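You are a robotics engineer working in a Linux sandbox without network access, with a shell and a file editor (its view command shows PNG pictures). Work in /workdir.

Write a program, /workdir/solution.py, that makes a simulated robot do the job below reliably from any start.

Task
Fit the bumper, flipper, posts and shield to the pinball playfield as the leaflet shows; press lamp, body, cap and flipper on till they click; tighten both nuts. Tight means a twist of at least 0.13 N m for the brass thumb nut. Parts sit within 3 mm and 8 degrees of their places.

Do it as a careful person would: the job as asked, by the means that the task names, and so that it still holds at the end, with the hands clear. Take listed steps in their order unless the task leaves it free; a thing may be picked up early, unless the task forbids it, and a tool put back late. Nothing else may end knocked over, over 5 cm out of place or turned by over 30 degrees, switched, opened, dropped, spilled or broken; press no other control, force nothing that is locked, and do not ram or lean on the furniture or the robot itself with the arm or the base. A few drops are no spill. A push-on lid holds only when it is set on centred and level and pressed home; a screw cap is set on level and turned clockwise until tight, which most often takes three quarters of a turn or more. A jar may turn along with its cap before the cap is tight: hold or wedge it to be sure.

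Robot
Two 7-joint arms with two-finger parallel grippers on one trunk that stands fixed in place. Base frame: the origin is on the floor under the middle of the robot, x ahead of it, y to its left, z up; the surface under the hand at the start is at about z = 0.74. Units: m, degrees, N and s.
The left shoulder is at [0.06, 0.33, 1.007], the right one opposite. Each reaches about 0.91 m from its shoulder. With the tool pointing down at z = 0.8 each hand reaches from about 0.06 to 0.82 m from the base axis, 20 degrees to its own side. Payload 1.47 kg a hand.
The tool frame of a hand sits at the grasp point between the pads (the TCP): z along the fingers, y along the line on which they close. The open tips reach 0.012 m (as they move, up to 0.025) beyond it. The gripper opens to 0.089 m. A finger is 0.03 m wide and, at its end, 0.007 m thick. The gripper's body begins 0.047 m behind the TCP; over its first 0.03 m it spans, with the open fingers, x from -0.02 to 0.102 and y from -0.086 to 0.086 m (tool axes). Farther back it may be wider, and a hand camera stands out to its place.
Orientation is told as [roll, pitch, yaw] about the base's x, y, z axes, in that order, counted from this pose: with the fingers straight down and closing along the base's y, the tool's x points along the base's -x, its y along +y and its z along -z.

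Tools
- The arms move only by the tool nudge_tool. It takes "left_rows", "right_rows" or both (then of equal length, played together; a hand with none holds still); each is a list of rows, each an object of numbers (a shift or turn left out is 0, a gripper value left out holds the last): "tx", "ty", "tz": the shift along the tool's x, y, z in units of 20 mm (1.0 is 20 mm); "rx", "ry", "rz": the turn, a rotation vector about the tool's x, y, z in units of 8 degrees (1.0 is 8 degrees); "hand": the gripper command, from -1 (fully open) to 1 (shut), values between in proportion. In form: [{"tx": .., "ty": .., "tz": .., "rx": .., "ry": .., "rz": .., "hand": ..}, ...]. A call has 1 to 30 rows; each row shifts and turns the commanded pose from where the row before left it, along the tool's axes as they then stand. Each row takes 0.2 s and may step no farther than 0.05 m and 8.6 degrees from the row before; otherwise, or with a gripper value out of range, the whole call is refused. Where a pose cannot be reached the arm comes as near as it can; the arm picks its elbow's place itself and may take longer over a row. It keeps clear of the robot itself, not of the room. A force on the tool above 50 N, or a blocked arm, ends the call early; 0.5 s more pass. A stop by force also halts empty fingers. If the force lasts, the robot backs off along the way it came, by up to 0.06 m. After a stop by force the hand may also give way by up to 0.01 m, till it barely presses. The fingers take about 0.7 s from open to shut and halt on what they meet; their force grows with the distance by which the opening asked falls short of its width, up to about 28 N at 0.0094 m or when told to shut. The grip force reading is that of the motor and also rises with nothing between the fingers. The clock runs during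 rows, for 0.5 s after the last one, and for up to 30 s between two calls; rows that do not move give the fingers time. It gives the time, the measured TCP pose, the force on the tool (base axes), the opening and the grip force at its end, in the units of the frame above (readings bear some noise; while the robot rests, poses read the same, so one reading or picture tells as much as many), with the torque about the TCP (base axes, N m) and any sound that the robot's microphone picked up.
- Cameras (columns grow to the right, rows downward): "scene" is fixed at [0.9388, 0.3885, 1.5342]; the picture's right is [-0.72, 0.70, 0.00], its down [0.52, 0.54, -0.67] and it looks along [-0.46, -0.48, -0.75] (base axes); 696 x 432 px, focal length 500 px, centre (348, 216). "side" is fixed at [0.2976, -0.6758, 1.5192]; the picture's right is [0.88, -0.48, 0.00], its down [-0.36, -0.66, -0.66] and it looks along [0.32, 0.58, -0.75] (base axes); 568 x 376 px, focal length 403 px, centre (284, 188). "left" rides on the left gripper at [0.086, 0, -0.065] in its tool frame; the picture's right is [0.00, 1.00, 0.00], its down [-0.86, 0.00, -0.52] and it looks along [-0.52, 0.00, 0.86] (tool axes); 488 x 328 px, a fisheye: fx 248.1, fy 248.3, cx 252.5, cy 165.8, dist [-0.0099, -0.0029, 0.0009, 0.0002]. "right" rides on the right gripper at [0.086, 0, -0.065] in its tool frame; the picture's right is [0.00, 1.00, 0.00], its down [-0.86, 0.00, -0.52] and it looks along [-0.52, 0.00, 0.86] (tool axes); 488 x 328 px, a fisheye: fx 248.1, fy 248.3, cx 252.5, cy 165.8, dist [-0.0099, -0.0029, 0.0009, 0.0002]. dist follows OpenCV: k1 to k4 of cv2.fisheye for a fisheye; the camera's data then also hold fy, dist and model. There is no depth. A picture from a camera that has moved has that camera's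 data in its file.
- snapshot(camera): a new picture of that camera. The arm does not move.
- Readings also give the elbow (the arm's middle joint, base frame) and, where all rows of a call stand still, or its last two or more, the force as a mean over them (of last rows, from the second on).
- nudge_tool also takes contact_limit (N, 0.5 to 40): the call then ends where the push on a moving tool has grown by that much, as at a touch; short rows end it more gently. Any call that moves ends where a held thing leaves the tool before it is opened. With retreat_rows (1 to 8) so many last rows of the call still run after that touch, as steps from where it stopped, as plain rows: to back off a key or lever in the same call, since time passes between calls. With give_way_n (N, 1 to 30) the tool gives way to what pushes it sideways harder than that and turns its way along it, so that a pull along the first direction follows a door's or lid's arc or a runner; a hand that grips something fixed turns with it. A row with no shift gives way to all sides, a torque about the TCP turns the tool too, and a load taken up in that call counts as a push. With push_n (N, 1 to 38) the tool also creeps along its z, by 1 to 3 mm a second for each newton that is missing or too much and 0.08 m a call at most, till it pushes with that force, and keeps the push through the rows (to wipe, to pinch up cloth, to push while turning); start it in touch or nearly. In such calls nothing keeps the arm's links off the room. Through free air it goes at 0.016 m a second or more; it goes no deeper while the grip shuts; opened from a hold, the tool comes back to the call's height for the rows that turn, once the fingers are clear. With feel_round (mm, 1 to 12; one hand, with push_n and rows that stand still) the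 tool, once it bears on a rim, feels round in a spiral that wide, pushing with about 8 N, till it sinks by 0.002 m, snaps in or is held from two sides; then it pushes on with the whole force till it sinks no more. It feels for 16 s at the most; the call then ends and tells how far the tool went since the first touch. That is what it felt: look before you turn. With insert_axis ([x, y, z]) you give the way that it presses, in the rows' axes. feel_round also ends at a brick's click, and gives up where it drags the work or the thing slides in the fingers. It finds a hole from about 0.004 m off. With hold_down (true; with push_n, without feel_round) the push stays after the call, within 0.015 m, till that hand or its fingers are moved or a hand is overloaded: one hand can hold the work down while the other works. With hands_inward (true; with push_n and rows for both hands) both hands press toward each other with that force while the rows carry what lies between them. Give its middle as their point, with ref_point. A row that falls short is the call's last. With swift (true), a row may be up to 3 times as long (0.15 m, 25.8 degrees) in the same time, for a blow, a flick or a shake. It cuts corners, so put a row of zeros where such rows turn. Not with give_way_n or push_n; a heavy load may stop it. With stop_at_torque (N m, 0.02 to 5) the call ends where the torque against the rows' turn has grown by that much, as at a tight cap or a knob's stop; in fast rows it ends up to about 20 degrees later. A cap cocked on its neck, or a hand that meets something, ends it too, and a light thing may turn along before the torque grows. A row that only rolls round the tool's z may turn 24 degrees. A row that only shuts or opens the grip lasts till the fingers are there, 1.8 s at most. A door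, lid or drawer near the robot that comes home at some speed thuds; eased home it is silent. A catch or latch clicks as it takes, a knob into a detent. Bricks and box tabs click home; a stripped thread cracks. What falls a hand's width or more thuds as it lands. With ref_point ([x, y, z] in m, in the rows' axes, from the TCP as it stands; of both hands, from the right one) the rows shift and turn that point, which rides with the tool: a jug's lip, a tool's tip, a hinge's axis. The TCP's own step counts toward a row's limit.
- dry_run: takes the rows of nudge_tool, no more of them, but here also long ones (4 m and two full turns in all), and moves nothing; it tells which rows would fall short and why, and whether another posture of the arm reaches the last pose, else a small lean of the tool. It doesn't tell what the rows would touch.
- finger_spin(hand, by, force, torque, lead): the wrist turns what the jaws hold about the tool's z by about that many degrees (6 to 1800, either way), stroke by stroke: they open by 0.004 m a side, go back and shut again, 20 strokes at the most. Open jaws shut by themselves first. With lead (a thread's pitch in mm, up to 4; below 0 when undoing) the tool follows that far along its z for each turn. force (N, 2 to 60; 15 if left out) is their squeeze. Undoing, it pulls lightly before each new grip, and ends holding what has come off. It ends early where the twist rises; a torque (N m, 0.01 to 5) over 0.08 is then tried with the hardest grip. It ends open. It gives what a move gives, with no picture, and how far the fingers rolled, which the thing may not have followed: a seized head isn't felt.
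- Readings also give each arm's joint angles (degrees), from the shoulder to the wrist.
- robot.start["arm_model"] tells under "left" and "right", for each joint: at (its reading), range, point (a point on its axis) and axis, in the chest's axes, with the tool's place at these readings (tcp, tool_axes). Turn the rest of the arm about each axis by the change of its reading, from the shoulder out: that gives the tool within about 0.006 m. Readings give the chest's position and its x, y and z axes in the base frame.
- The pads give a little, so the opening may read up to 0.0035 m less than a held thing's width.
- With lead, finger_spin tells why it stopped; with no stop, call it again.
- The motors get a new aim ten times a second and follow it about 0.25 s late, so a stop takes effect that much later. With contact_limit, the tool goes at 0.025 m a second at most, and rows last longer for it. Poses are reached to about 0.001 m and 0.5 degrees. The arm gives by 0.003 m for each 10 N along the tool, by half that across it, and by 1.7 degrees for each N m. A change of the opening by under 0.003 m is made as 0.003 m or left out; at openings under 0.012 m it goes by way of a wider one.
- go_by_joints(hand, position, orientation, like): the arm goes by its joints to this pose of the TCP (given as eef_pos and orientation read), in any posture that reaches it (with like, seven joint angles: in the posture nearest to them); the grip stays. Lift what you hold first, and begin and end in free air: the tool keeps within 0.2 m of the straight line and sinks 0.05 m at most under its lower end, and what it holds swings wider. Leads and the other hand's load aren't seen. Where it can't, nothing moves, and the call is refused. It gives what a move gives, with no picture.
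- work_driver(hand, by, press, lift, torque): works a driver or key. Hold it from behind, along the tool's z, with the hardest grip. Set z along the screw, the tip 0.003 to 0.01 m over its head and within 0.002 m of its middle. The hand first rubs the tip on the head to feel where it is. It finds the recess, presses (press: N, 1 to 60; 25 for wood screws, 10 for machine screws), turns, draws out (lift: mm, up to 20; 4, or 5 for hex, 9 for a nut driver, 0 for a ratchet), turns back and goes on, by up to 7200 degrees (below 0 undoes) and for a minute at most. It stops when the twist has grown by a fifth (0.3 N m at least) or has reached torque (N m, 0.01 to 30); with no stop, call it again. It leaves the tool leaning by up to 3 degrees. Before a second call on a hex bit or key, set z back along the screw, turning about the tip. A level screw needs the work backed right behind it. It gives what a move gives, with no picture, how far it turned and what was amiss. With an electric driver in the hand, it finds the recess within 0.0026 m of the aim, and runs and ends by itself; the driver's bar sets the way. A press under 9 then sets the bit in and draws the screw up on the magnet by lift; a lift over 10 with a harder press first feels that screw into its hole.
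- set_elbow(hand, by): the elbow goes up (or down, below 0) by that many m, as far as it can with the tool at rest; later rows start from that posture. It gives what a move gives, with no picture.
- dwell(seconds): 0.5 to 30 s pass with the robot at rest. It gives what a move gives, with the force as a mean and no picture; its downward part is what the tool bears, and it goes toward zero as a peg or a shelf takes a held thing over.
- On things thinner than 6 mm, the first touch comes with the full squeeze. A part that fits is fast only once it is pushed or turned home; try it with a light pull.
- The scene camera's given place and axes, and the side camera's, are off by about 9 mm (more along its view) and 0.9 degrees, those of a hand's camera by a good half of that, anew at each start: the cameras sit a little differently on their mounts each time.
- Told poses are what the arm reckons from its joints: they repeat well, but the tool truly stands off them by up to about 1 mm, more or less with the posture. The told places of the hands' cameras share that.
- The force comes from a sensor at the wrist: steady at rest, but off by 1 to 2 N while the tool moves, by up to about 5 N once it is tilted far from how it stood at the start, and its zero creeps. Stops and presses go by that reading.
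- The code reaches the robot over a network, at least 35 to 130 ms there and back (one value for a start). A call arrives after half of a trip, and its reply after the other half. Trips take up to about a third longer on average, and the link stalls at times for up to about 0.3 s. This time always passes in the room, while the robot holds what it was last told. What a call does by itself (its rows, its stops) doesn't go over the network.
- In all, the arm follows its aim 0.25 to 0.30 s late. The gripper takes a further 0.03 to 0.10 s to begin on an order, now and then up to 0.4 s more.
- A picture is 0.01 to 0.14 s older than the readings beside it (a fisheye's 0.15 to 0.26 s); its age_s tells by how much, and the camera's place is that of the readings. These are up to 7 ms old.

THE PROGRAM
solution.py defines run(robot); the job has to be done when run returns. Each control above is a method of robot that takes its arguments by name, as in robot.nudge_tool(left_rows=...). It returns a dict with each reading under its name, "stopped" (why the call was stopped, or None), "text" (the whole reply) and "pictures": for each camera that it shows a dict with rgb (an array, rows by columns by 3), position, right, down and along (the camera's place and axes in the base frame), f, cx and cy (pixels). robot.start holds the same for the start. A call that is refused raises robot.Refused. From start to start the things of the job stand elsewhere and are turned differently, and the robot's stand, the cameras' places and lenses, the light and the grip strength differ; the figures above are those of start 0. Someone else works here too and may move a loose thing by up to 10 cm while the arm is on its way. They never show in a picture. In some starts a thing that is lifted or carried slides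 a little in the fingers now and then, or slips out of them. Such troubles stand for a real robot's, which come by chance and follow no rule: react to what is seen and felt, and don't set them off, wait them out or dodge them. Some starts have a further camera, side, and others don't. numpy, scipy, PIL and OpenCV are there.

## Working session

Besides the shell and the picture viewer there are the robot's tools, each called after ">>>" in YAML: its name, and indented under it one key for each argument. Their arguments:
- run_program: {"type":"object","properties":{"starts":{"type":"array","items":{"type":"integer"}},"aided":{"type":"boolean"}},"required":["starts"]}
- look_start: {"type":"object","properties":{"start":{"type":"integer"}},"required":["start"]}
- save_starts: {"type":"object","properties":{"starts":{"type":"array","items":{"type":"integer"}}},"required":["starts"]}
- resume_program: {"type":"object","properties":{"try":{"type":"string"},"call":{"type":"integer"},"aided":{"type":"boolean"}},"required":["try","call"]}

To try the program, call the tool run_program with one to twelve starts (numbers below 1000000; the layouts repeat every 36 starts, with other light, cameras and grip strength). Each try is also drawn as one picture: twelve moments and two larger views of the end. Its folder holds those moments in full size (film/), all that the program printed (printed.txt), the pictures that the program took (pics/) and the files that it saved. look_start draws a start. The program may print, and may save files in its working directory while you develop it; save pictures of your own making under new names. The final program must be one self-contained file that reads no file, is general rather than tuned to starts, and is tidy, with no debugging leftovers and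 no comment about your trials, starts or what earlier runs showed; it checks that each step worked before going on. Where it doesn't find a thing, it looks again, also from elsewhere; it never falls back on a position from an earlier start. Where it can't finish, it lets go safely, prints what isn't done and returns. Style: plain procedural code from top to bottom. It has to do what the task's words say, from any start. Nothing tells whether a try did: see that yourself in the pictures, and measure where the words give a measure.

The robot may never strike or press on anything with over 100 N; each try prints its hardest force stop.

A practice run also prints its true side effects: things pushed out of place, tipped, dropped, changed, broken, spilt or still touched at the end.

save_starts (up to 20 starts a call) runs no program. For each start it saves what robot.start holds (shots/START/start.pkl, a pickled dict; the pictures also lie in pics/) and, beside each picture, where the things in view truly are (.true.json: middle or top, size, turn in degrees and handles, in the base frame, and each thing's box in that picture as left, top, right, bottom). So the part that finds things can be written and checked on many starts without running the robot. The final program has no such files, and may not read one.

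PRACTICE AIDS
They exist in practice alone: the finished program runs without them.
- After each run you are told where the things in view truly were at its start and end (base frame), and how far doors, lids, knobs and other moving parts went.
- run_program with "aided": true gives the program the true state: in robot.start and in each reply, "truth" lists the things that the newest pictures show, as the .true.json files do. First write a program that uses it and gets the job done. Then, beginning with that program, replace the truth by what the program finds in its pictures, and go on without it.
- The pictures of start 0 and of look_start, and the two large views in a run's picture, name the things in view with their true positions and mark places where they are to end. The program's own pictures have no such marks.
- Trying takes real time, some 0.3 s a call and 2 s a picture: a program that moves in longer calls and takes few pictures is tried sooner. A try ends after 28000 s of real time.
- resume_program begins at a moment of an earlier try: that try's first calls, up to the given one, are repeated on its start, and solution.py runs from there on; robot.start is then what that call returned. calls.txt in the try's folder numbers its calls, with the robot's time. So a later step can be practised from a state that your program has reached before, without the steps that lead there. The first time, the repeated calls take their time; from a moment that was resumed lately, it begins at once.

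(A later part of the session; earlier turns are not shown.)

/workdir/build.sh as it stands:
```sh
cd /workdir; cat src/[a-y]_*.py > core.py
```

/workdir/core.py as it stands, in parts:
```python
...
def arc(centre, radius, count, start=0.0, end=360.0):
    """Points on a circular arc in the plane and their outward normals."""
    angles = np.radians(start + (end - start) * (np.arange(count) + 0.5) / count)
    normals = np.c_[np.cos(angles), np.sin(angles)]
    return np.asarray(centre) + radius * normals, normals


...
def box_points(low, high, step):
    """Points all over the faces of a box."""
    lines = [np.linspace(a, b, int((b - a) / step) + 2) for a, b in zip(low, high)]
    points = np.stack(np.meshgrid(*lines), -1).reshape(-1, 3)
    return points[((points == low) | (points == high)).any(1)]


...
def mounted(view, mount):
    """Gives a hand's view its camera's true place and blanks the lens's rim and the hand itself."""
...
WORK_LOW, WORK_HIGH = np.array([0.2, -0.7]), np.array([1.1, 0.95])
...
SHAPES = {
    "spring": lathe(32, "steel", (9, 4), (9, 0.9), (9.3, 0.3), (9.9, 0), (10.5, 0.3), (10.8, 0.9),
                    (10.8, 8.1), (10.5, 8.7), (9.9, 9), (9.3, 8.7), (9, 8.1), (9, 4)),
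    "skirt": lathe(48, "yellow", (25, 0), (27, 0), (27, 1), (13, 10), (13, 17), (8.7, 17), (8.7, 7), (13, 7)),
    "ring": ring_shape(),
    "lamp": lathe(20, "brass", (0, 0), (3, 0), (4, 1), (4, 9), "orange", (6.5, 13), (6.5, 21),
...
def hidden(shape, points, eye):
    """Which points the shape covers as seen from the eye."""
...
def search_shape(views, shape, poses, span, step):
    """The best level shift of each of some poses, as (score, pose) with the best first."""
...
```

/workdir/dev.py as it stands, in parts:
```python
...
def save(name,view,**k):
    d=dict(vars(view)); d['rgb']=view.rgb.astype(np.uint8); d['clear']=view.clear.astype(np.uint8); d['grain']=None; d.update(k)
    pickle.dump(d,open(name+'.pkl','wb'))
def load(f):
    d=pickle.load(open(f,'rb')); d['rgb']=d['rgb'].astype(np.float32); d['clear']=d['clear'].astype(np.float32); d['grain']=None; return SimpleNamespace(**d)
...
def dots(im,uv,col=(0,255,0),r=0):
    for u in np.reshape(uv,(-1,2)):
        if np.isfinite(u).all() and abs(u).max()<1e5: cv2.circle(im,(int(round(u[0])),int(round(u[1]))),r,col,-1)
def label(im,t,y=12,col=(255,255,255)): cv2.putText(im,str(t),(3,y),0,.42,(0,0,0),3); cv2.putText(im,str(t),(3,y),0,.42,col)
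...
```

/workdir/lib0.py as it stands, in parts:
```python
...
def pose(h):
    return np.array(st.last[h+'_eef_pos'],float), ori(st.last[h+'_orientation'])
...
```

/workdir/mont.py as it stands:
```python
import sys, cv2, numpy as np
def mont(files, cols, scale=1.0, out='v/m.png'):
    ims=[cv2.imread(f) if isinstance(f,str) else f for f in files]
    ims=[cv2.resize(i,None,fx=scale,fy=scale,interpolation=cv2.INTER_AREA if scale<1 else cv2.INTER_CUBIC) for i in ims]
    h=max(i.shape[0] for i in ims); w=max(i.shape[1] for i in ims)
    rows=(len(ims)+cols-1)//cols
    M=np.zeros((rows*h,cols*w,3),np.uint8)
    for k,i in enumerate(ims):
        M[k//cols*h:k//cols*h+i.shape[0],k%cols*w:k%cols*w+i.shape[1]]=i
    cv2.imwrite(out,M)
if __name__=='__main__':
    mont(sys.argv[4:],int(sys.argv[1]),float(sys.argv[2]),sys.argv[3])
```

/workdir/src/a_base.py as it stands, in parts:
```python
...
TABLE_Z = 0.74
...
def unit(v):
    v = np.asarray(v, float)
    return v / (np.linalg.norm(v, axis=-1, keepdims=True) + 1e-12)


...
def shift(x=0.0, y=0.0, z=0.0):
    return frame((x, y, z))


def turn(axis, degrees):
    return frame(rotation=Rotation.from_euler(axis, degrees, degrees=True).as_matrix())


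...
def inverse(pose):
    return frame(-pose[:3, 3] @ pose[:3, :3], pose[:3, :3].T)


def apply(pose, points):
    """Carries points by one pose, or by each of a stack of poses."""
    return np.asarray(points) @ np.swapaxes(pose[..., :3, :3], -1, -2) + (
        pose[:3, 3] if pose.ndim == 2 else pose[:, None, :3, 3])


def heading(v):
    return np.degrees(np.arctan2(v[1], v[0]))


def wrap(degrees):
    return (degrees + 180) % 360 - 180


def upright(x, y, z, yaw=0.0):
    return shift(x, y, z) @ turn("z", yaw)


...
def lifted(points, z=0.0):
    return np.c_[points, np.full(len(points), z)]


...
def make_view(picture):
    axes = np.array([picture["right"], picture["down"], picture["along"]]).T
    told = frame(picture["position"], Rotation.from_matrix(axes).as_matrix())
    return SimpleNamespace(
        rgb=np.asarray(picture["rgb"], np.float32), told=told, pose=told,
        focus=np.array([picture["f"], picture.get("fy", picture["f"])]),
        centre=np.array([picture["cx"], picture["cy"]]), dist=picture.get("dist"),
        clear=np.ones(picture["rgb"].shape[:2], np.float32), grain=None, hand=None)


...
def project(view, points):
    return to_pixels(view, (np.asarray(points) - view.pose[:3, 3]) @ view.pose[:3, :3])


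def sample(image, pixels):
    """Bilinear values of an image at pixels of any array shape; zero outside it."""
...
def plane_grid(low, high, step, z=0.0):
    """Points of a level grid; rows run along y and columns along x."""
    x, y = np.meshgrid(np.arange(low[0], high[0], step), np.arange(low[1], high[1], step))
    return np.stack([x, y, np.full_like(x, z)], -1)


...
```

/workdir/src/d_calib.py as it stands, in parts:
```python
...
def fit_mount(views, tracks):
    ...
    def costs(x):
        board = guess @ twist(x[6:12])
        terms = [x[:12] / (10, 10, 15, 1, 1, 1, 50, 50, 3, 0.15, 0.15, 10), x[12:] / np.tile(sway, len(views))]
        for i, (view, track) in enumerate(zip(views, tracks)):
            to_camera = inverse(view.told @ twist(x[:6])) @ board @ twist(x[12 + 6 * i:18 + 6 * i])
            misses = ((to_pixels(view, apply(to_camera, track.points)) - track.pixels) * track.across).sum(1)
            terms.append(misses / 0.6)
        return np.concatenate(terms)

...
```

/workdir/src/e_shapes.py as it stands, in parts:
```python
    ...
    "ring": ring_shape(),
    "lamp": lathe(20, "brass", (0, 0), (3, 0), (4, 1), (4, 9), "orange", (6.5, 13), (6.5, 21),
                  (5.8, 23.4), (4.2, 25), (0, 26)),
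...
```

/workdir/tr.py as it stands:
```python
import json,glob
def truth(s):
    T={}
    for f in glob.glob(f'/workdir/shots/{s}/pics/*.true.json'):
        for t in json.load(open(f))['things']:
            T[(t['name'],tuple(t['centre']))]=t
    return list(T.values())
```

```bash
cd /workdir && cat runs/009_start*/log.txt | grep -v '^\[' | cut -c1-170 | head -24; python3 - <<'E'
from dev import *
import glob
ims=[]
for s in (8,):
  for f in sorted(glob.glob(f'runs/009_start{s}/s_*.pkl')):
    v=load(f); im=(v.rgb*(1-0.5*(1-v.clear[...,None])*(1,0,1))+(1-v.clear[...,None])*(0,30,0)).clip(0,255).astype(np.uint8)[...,::-1].copy(); label(im,f.split('/')[-1]); ims.append(im)
mont(ims,4)
E
```

```text
right mount [-0.742  4.787 -9.925  0.13   0.147 -0.585] board [619.013 -82.219 773.955   0.132   0.044 -98.264] [0.099 0.245 0.257 0.277 0.152 0.185]
left mount [ 1.126  0.206  2.944 -0.258 -0.011 -0.022] board [619.235 -82.163 773.891   0.139  -0.03  -98.193] [0.245 0.134 0.159 0.196 0.073 0.163]
right mount [ 2.43  -0.691  2.532 -0.33   0.186 -0.163] board [683.601  64.38  773.432  -0.015   0.066 -81.586] [0.271 0.187 0.137 0.12  0.289 0.304]
left mount [ 9.874  2.905 -0.193  0.361 -0.052  0.083] board [684.292  64.389 774.701  -0.103   0.03  -81.384] [0.399 0.473 0.459 0.46  0.433 0.439]
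right mount [-4.935 -1.053  0.436  0.041  0.168  0.151] board [ 632.078   74.458  774.063    0.094   -0.015 -103.235] [0.131 0.114 0.148 0.112 0.111 0.206]
left mount [ 3.599 -0.594 -5.738 -0.524 -0.031 -0.113] board [ 631.295   74.249  773.588    0.235    0.061 -103.447] [0.26  0.167 0.132 0.149 0.122 0.304]
right mount [-2.644 -6.71  -2.282 -0.668  0.158 -0.393] board [612.008 111.291 774.159  -0.097  -0.026   5.997] [0.437 0.22  0.249 0.303 0.26  0.265]
left mount [-0.442  0.845  3.268 -0.354  0.093  0.342] board [611.523 111.52  774.074   0.032   0.146   5.88 ] [0.122 0.343 0.114 0.263 0.077 0.174]
right mount [-3.812  0.094 -0.765 -0.87  -0.417  0.485] board [666.334 -29.062 774.345   0.182   0.081 -90.174] [0.132 0.165 0.113 0.117 0.131 0.129]
left mount [-2.186  1.486 -0.806 -0.251 -0.167 -0.326] board [665.9   -27.571 773.456   0.179   0.042 -89.958] [0.186 0.088 0.163 0.161 0.077 0.053]
right mount [ 1.514  0.989 -4.55  -0.195 -0.296  0.044] board [507.993 242.879 774.67    0.102   0.135 -14.993] [0.396 0.177 0.209 0.175 0.15  0.355]
left mount [1.088 2.076 5.381 0.121 0.329 0.176] board [507.517 242.483 774.114  -0.021   0.139 -14.697] [0.121 0.277 0.194 0.289 0.18  0.142]
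right mount [-6.425  8.834 -8.234  0.283 -0.501  0.234] board [539.187 175.672 774.718  -0.091   0.085 100.726] [0.203 0.262 0.149 0.406 0.242 0.115]
left mount [-0.405 -3.848 -0.319 -0.192  0.145  0.448] board [538.984 174.931 774.293  -0.207   0.08  100.94 ] [0.211 0.183 0.07  0.196 0.286 0.11 ]
right mount [ 0.324  4.569 -0.401 -0.174 -0.218 -0.139] board [ 597.46   -87.291  774.109    0.043    0.122 -103.842] [0.052 0.174 0.073 0.103 0.124 0.205]
left mount [ 1.857  5.772 -7.342 -0.806  0.5   -0.208] board [ 597.504  -86.92   774.084    0.152    0.028 -103.65 ] [0.171 0.137 0.083 0.164 0.106 0.199]
right mount [ 3.64   4.541  1.885 -0.002 -0.121  0.526] board [620.284 -51.529 777.102   0.156   0.085 -83.684] [0.403 0.314 0.157 0.223 0.211 0.522]
left mount [-9.842  0.324  0.484 -0.309  0.431  0.205] board [620.616 -52.832 774.172   0.022   0.069 -83.589] [0.132 0.251 0.128 0.207 0.105 0.15 ]
right mount [ 2.751  4.044  0.011 -0.05  -0.212  0.077] board [671.346 -77.176 774.008   0.052   0.098 -93.154] [0.164 0.097 0.154 0.126 0.115 0.088]
left mount [-0.068 -1.898  8.353  0.119  0.491 -0.413] board [671.946 -77.374 774.612   0.124  -0.088 -93.041] [0.187 0.203 0.138 0.117 0.162 0.157]
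right mount [ 1.354 -5.768 12.971 -0.32   0.07  -0.432] board [ 622.164 -129.89   775.555    0.293    0.082 -103.333] [0.289 0.181 0.267 0.309 0.268 0.171]
left mount [ 0.21   4.797 -4.245 -0.157  0.143  0.334] board [ 621.435 -128.133  773.861    0.122   -0.018 -102.857] [0.15  0.114 0.053 0.018 0.066 0.068]
right mount [ 0.055 -0.738 -0.432 -0.303  0.141  0.001] board [653.217  53.776 773.767  -0.013   0.095  -7.087] [0.213 0.128 0.113 0.248 0.058 0.143]
left mount [ 6.72  -4.389  4.024 -0.117 -0.253 -0.211] board [653.038  53.358 773.582   0.023   0.159  -7.138] [0.12  0.123 0.245 0.352 0.101 0.101]
```

View /workdir/v/m.png

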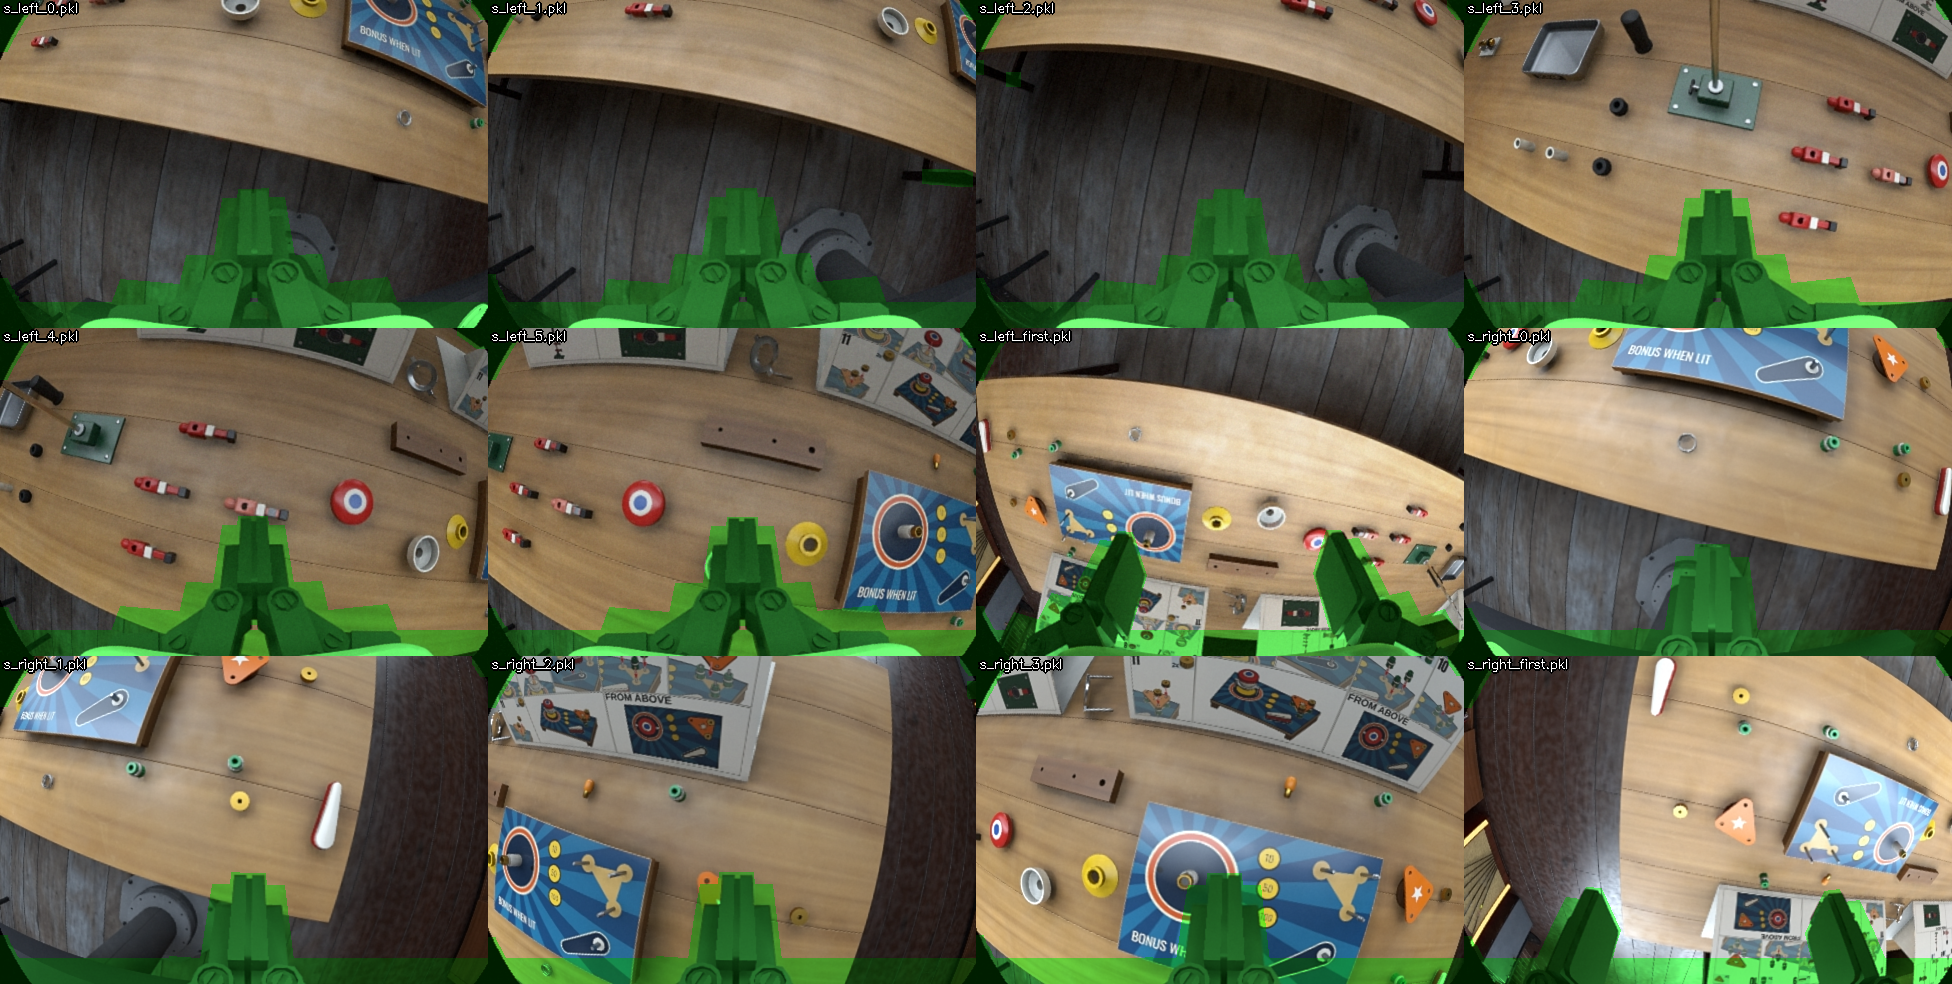

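```bash
cd /workdir && sed -i 's/(10, 10, 15, 1, 1, 1, 50, 50, 3, 0.15, 0.15, 10)/(10, 10, 15, 1, 1, 1, 50, 50, 0.3, 0.15, 0.15, 10)/' src/d_calib.py && ./build.sh && cat >> dev.py <<'E'
NAMES=dict(spring='skirt spring',skirt='yellow bumper skirt',ring='kicker ring',lamp='orange bumper lamp',body='white bumper body',cap='red bumper cap',flipper='flipper bat',post='green star post',shield='orange slingshot shield',nut='brass thumb nut')
KIND={v:k for k,v in NAMES.items()}
def truth_poses(t):
    k=KIND[t['name']]; c=t['centre']; y=t['yaw']
    if k=='ring': return [upright(*c,y+a)@turn('x',t['tilt'])@shift(z=-0.022) for a in (0,180)]
    if k=='lamp': return [upright(*c[:2],0.7462,a)@turn('y',89)@shift(z=-0.013) for a in range(0,360,15)]
    if k=='flipper': return [upright(*c[:2],0.74,y)@shift(0.0222,0.0125)@turn('z',210)]
    if k=='shield': return [upright(*c[:2],0.758,y)@shift(0.0063,0.006)]
    return [upright(*c[:2],0.74)]
def good_views(vs,c,n=3):
    def q(v):
        if sample(v.clear,project(v,c+lifted(arc((0,0),0.03,12)[0]))).min()<0.9: return 9
        d=v.pose[:3,3]-c; return np.linalg.norm(d)**2/d[2]
    return [v for v in sorted(vs,key=q)[:n] if q(v)<1]
E
cat > t19.py <<'E'
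from dev import *
import glob,collections
P=collections.defaultdict(list); GT={}
for s in range(12):
    o=pickle.load(open(f'runs/009_start{s}/out.pkl','rb'))
    vs=[load(f) for f in sorted(glob.glob(f'runs/009_start{s}/s_*.pkl'))]
    vs+=[mounted(v,o['m'+v.hand]) for v in map(load,sorted(glob.glob(f'runs/009_start{s}/cal_*.pkl')))]
    line=[]; GT[s]=[]
    for t in o['truth0']:
        if t['name'] not in KIND: continue
        k=KIND[t['name']]; S=SHAPES[k]; g=good_views(vs,np.array(t['centre']))
        sc,p=search_shape(g,S,truth_poses(t),0.003,0.001)[0]; line.append(f'{k} {sc:.2f}'); GT[s].append((k,p))
        for v in g:
            eye=apply(inverse(p),v.pose[:3,3]); f=np.flatnonzero((unit(eye-S.centres)*S.normals).sum(1)>0.3); f=f[~hidden(S,S.centres[f],eye)]
            w=np.linalg.norm(np.cross(S.widths,S.lengths),axis=1)[f]*(unit(eye-S.centres)*S.normals).sum(1)[f]; f=np.random.choice(f,60,p=w/w.sum())
            rgb=cv2.GaussianBlur(v.rgb,(0,0),0.8)
            for c,pt in zip(sample(rgb,project(v,apply(p,S.centres[f]))),S.paints[f]): P[k+' '+pt].append(c)
            P['wood']+=list(sample(rgb,project(v,lifted(arc(t['centre'][:2],max(t['size'])/2+0.025,12)[0],0.74))))
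    print(s,' '.join(line))
pickle.dump((dict(P),GT),open('v/paint.pkl','wb'))
E
python3 t19.py; cat > t20.py <<'E'
from dev import *
P,GT=pickle.load(open('v/paint.pkl','rb')); ims=[]
def xy(c):
    h=cv2.cvtColor(np.float32(c)[None]/255,cv2.COLOR_RGB2HSV)[0]; return np.c_[(wrap(h[:,0]-70)+70+20)*4,(1-h[:,1])*300]
for k in ('wood','spring steel','ring steel','skirt yellow','lamp orange','lamp brass','body white','cap red','flipper white','shield orange','nut brass','flipper red'):
    im=np.full((310,400,3),30,np.uint8)
    for x in range(0,400,40): im[:,x]=70
    im[::30]=70; dots(im,xy(P['wood']),(120,60,0),0)
    for u,c in zip(xy(P[k]),P[k]): dots(im,u,tuple(int(a) for a in c[::-1]),1)
    label(im,k); ims.append(im)
mont(ims,4)
E
python3 t20.py
```

```text
0 spring 0.53 skirt 0.77 ring 0.45 post 0.67 post 0.48 post 0.57 shield 0.87 lamp 0.47 body 0.76 cap 0.90 flipper 0.86 nut 0.75 nut 0.68
1 spring 0.46 skirt 0.77 ring 0.47 post 0.48 post 0.64 post 0.59 shield 0.84 lamp 0.41 body 0.76 cap 0.89 flipper 0.84 nut 0.50 nut 0.74
2 spring 0.54 skirt 0.83 ring 0.55 post 0.71 post 0.54 post 0.49 shield 0.84 lamp 0.41 body 0.82 cap 0.88 flipper 0.81 nut 0.74 nut 0.67
3 spring 0.60 skirt 0.85 ring 0.66 post 0.61 post 0.60 post 0.72 shield 0.85 lamp 0.48 body 0.84 cap 0.92 flipper 0.84 nut 0.73 nut 0.70
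4 spring 0.58 skirt 0.85 ring 0.43 post 0.60 post 0.58 post 0.53 shield 0.78 lamp 0.44 body 0.84 cap 0.88 flipper 0.80 nut 0.73 nut 0.82
5 spring 0.53 skirt 0.69 ring 0.41 post 0.57 post 0.58 post 0.49 shield 0.84 lamp 0.47 body 0.69 cap 0.89 flipper 0.80 nut 0.75 nut 0.60
6 spring 0.45 skirt 0.81 ring 0.47 post 0.71 post 0.46 post 0.47 shield 0.69 lamp 0.37 body 0.76 cap 0.91 flipper 0.70 nut 0.54 nut 0.53
7 spring 0.49 skirt 0.82 ring 0.52 post 0.71 post 0.61 post 0.55 shield 0.88 lamp 0.52 body 0.77 cap 0.88 flipper 0.86 nut 0.74 nut 0.74
8 spring 0.55 skirt 0.79 ring 0.39 post 0.52 post 0.59 post 0.67 shield 0.83 lamp 0.43 body 0.78 cap 0.81 flipper 0.87 nut 0.78 nut 0.66
9 spring 0.52 skirt 0.84 ring 0.67 post 0.58 post 0.57 post 0.74 shield 0.83 lamp 0.45 body 0.81 cap 0.89 flipper 0.80 nut 0.74 nut 0.73
10 spring 0.37 skirt 0.87 ring 0.44 post 0.54 post 0.63 post 0.51 shield 0.81 lamp 0.51 body 0.76 cap 0.90 flipper 0.82 nut 0.77 nut 0.78
11 spring 0.59 skirt 0.83 ring 0.59 post 0.56 post 0.57 post 0.49 shield 0.84 lamp 0.48 body 0.77 cap 0.91 flipper 0.84 nut 0.64 nut 0.70
```

View /workdir/v/m.png

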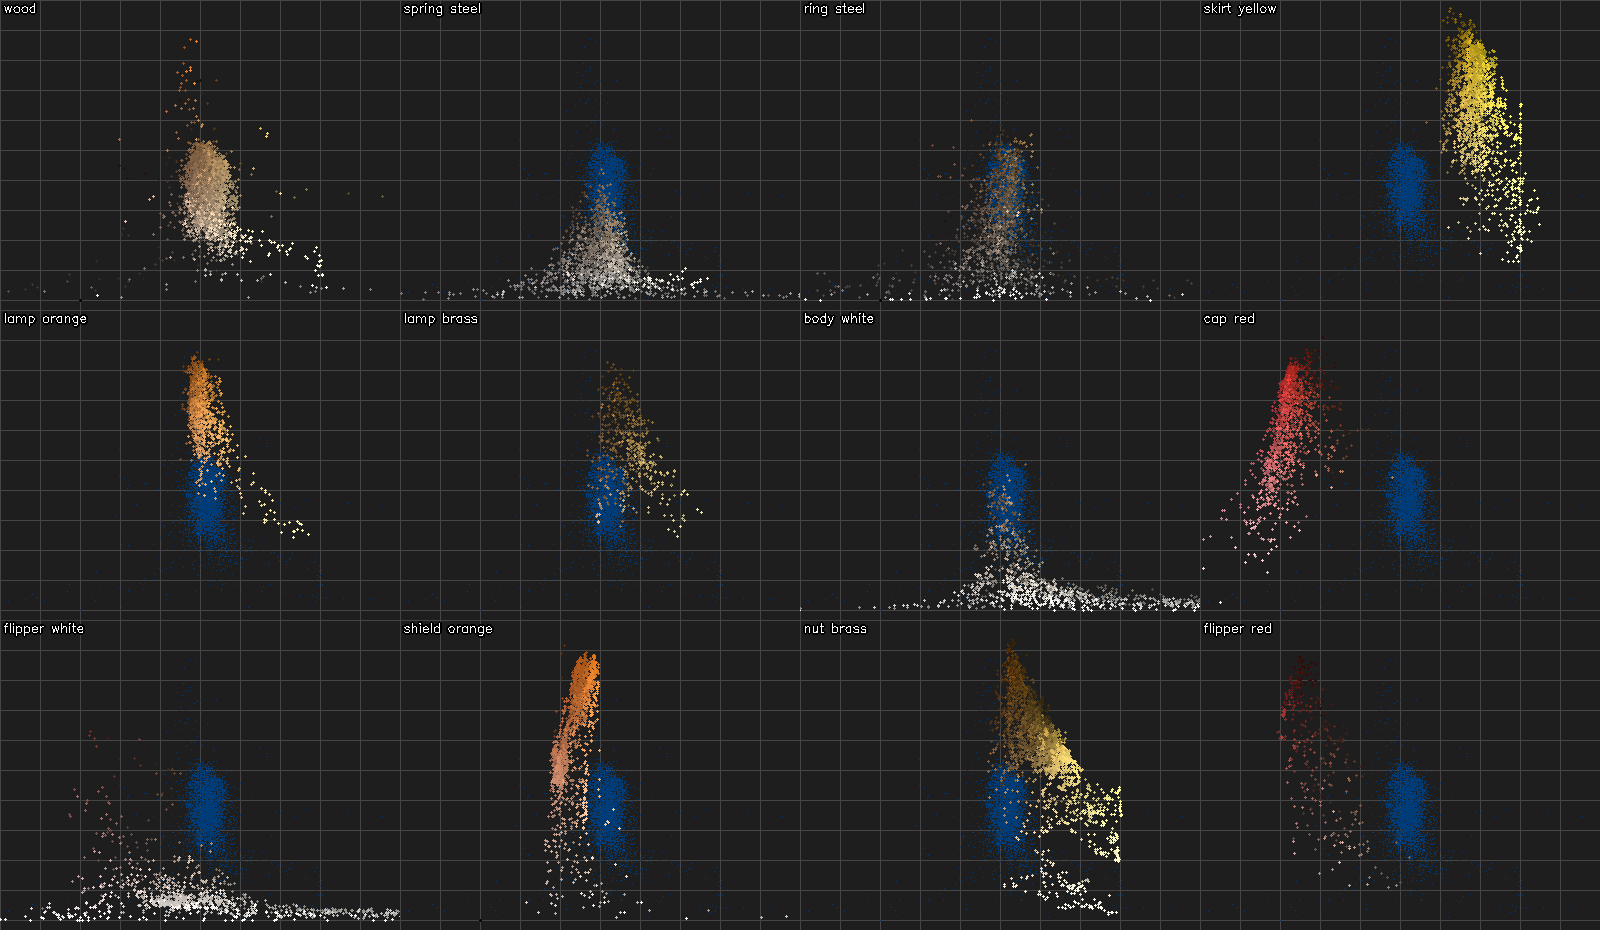

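```bash
cd /workdir && python3 - <<'E'
from dev import *
from tr import truth
D=[]
for s in range(36):
    T=truth(s); b=[t for t in T if 'playfield' in t['name']][0]['centre']
    d=np.array([np.r_[t['centre'][0],np.subtract(t['centre'],b)[:2]] for t in T if t['name'] in KIND]); D.append(np.r_[d.min(0),d.max(0)])
    for t in T:
        if 'cracked' in t['name']: print(s,t['centre'][:2],np.subtract(t['centre'],b)[:2],end=';')
D=np.array(D); print(); print(np.sort(D,0)[[0,1,2,18,-3,-2,-1]])
E
cat > src/f_find.py <<'E'


# ---------------------------------------------------------------- colours

# Ranges of hue, saturation and brightness; a paint may have two.
PAINTS = {
    "wood": [(24, 40, 0.17, 0.56, 70, 300)],
    "yellow": [(41, 66, 0.15, 2, 60, 300)],
    "amber": [(23, 37, 0.56, 2, 110, 300)],
    "orange": [(14, 30, 0.56, 2, 90, 300), (14, 25.5, 0.15, 2, 140, 300)],
    "brass": [(30, 64, 0.56, 2, 30, 300), (39, 64, 0.15, 2, 60, 300)],
    "red": [(-20, 13, 0.25, 2, 40, 300)],
    "green": [(95, 175, 0.2, 2, 20, 300)],
    "blue": [(200, 245, 0.15, 2, 40, 300)],
    "white": [(-99, 400, -1, 0.2, 70, 300)],
    "dark": [(-99, 400, -1, 2, -20, 110)],
}


def paint_map(view, paint):
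    """How well each pixel matches a paint, from 0 to 1; steel is what is paler than the wood round it."""
    if paint not in view.paints:
        hue, saturation, brightness = cv2.split(cv2.cvtColor(cv2.GaussianBlur(view.rgb, (0, 0), 0.8), cv2.COLOR_RGB2HSV))
        if paint == "steel":
            match = within(saturation / wood_level(view, saturation), -1, 0.68, 0.25)
        else:
            hue = (hue + 60) % 360 - 60
            match = np.max([within(hue, *limits[:2], 3) * within(saturation, *limits[2:4], 0.08)
                            * within(brightness, *limits[4:], 20) for limits in PAINTS[paint]], 0)
        view.paints[paint] = np.uint8(255 * match)
    return view.paints[paint] / np.float32(255)


def within(values, low, high, softness):
    return np.clip(np.minimum(values - low, high - values) / softness + 0.5, 0, 1)


def wood_level(view, values):
    """What an image's values are on the bare table round each pixel."""
    wood = paint_map(view, "wood") + 1e-4

    def spread(image):
        small = cv2.resize(image, None, fx=0.125, fy=0.125, interpolation=cv2.INTER_AREA)
        return cv2.resize(cv2.GaussianBlur(small, (0, 0), 2.5), image.shape[::-1]) + 0.02 * image.mean()

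    return spread(values * wood) / spread(wood) + 1e-3


def oddness(view):
    """How far each pixel is from looking like bare table, from 0 to 1."""
    smooth = cv2.medianBlur(view.rgb, 5) + 8
    ratios = np.log([channel / wood_level(view, channel) for channel in cv2.split(smooth)])
    return within(abs(ratios.mean(0)) + 2.5 * np.ptp(ratios, axis=0), 0.5, 99, 0.3)


def paint_share(view, shape, pose):
    """The share of a placed shape's visible surface that shows its own paint."""
    eye = apply(inverse(pose), view.pose[:3, 3])
    areas = (np.cross(shape.widths, shape.lengths) * unit(eye - shape.centres)).sum(1)
    facets = np.flatnonzero(areas > 0)[::3]
    facets = facets[~hidden(shape, shape.centres[facets], eye)]
    pixels = project(view, apply(pose, shape.centres[facets]))
    matches = sum(sample(paint_map(view, paint), pixels) * (shape.paints[facets] == paint) for paint in set(shape.paints))
    return np.average(matches, weights=areas[facets])


# ---------------------------------------------------------------- the table as a map

MAP_STEP = 0.003


def block(pose, half, radius=0.0):
    """An obstacle: a box round the pose, widened in its x and y by a radius."""
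    return SimpleNamespace(pose=pose, half=np.array(half, float), radius=radius)


def to_cells(points):
    return (np.asarray(points)[..., :2] - WORK_LOW) / MAP_STEP


def shadow(view, points, z):
    """The map cells at a height that lie behind the hull of some points in a view."""
    eye = view.pose[:3, 3]
    cast = eye + (points - eye) * ((eye[2] - z) / np.maximum(eye[2] - points[:, 2:], 0.01))
    return cv2.convexHull(np.int32(to_cells(cast).round()))


def mosaic(views, images, height, screens=()):
    """The views' images blended onto a level map, with the weight that each cell got.

    Screens are sets of points whose hulls hide the table.
    """
    grid = plane_grid(WORK_LOW, WORK_HIGH, MAP_STEP, TABLE_Z + height)
    total, weights = 0.0, 1e-9
    for view, image in zip(views, images):
        pixels = project(view, grid)
        rays = view.pose[:3, 3] - grid
        weight = np.float32((sample(view.clear, pixels) > 0.99) * (0.3 * rays[..., 2] / (rays ** 2).sum(-1)) ** 3)
        for points in screens:
            cv2.fillConvexPoly(weight, shadow(view, points, TABLE_Z + height), 0)
        total = total + sample(np.atleast_3d(image), pixels) * weight[..., None]
        weights = weights + weight
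    return np.squeeze(total / weights[..., None]), weights


def peaks(values, spacing, count, least):
    """The places and values of a map's highest peaks."""
    values, found = values.copy(), []
    while len(found) < count and values.max() > least:
        _, top, _, cell = cv2.minMaxLoc(values)
        found.append((WORK_LOW + np.array(cell) * MAP_STEP, top))
        cv2.circle(values, cell, int(spacing / MAP_STEP), 0, -1)
    return found


def find_leaflets(views, screens):
    """The poses of the leaflets' lower edges, with x leading away from the robot."""
    paper, weights = mosaic(views, (paint_map(view, "white") - paint_map(view, "wood") for view in views), 0, screens)
    paper *= weights > 0.003
    half = int(0.26 / MAP_STEP) * MAP_STEP
    cells = plane_grid((-half, -half), (half + MAP_STEP / 2,) * 2, MAP_STEP)
    yaws, scores = np.arange(-40, 41, 2), []
    for yaw in yaws:
        x, y, _ = np.moveaxis(apply(turn("z", -yaw), cells), -1, 0)
        inside, beside = abs(y) < 0.21, abs(abs(y) - 0.225) < 0.015
        strips = ((abs(x - 0.008) < 0.008) & inside, (abs(x + 0.008) < 0.008) & inside, (abs(x - 0.01) < 0.01) & beside)
        kernel = sum(share * strip / strip.sum() for share, strip in zip((0.5, -0.4, -0.1), strips))
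        scores.append(cv2.filter2D(paper, -1, kernel, borderType=cv2.BORDER_CONSTANT))
    best_yaw = yaws[np.argmax(scores, 0)]
    return [(upright(*place, TABLE_Z, sample(np.float32(best_yaw), to_cells(place))), s)
            for place, s in peaks(np.max(scores, 0), 0.4, 3, 0.4)]
E
sed -i 's/np.float32), grain=None, hand=None)/np.float32), grain=None, paints={}, hand=None)/' src/a_base.py
sed -i 's/(4, 9), "orange"/(4, 9), "amber"/; s/"grey"/"steel"/' src/e_shapes.py
sed -i "s/d\['grain'\]=None;/d['grain']=None; d['paints']={};/g" dev.py
cat >> dev.py <<'E'
import glob
def survey_data(s):
    o=pickle.load(open(f'runs/009_start{s}/out.pkl','rb'))
    vs=[load(f) for f in sorted(glob.glob(f'runs/009_start{s}/s_*.pkl'))]
    vs=[v for v in vs if v.pose[1,3]<o['left'][1,3]+0.36]
    vs+=[mounted(v,o['m'+v.hand]) for v in map(load,sorted(glob.glob(f'runs/009_start{s}/cal_*.pkl')))]
    return o,vs
E
./build.sh; cat > t21.py <<'E'
from dev import *
ims=[]
for s in range(12):
    o,vs=survey_data(s); b=o['left']; t0=time.time()
    scr=[apply(b,box_points((-.135,-.085,-.034),(.135,.085,0),1))]
    L=find_leaflets(vs,scr); print(s,[(p[:2,3],round(heading(p[:,0])),round(sc,2)) for p,sc in L],round(time.time()-t0,1))
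    im=mosaic(vs,[v.rgb for v in vs],0,scr)[0].astype(np.uint8)[...,::-1].copy()
    for p,_ in L: cv2.polylines(im,[np.int32(to_cells(apply(p,[(0,-.21,0),(0,.21,0),(.19,.21,0),(.19,-.21,0)])).round())],True,(0,0,255))
    ims.append(np.rot90(im)[:,::-1])
mont(ims,3,1.15)
E
python3 t21.py
```

```text
2 [0.564, 0.457] [-0.102  0.485];3 [0.458, 0.716] [-0.05   0.473];16 [0.453, 0.581] [-0.176  0.521];21 [0.496, 0.593] [-0.156  0.465];22 [0.536, 0.509] [-0.043  0.472];24 [0.639, 0.584] [-0.036  0.53 ];27 [0.613, 0.368] [-0.011  0.51 ];29 [0.44, 0.683] [-0.131  0.492];
[[ 0.282 -0.258 -0.402  0.709  0.022  0.267]
 [ 0.33  -0.258 -0.385  0.721  0.084  0.272]
 [ 0.332 -0.255 -0.383  0.723  0.099  0.297]
 [ 0.442 -0.195 -0.323  0.817  0.173  0.384]
 [ 0.49  -0.16  -0.271  0.922  0.279  0.417]
 [ 0.514 -0.155 -0.265  0.924  0.288  0.418]
 [ 0.517 -0.114 -0.252  0.925  0.312  0.419]]
0 [(array([0.887, 0.446]), -8, 0.81), (array([ 0.794, -0.136]), -4, 0.8)] 0.7
1 [(array([0.869, 0.065]), 6, 0.8), (array([0.776, 0.629]), 6, 0.77)] 0.7
2 [(array([0.794, 0.521]), 4, 0.74), (array([0.851, 0.038]), 12, 0.72)] 0.7
3 [(array([0.782, 0.236]), 6, 0.64), (array([0.683, 0.779]), 8, 0.63)] 0.7
4 [(array([0.827, 0.146]), 12, 0.81), (array([0.701, 0.74 ]), 8, 0.74)] 0.7
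5 [(array([ 0.821, -0.061]), -10, 0.76), (array([0.911, 0.413]), -14, 0.73)] 0.7
6 [(array([0.833, 0.521]), 2, 0.73), (array([0.839, 0.071]), -8, 0.73)] 0.7
7 [(array([ 0.887, -0.067]), -12, 0.74), (array([0.89 , 0.473]), -4, 0.68)] 0.6
8 [(array([ 0.812, -0.172]), -12, 0.78), (array([0.929, 0.371]), -12, 0.75)] 0.6
9 [(array([0.866, 0.155]), 4, 0.83), (array([0.797, 0.656]), 2, 0.83)] 0.7
10 [(array([0.866, 0.62 ]), -6, 0.81), (array([ 0.761, -0.004]), -8, 0.76)] 0.7
11 [(array([0.773, 0.608]), 2, 0.82), (array([0.797, 0.056]), 2, 0.8)] 0.7
```

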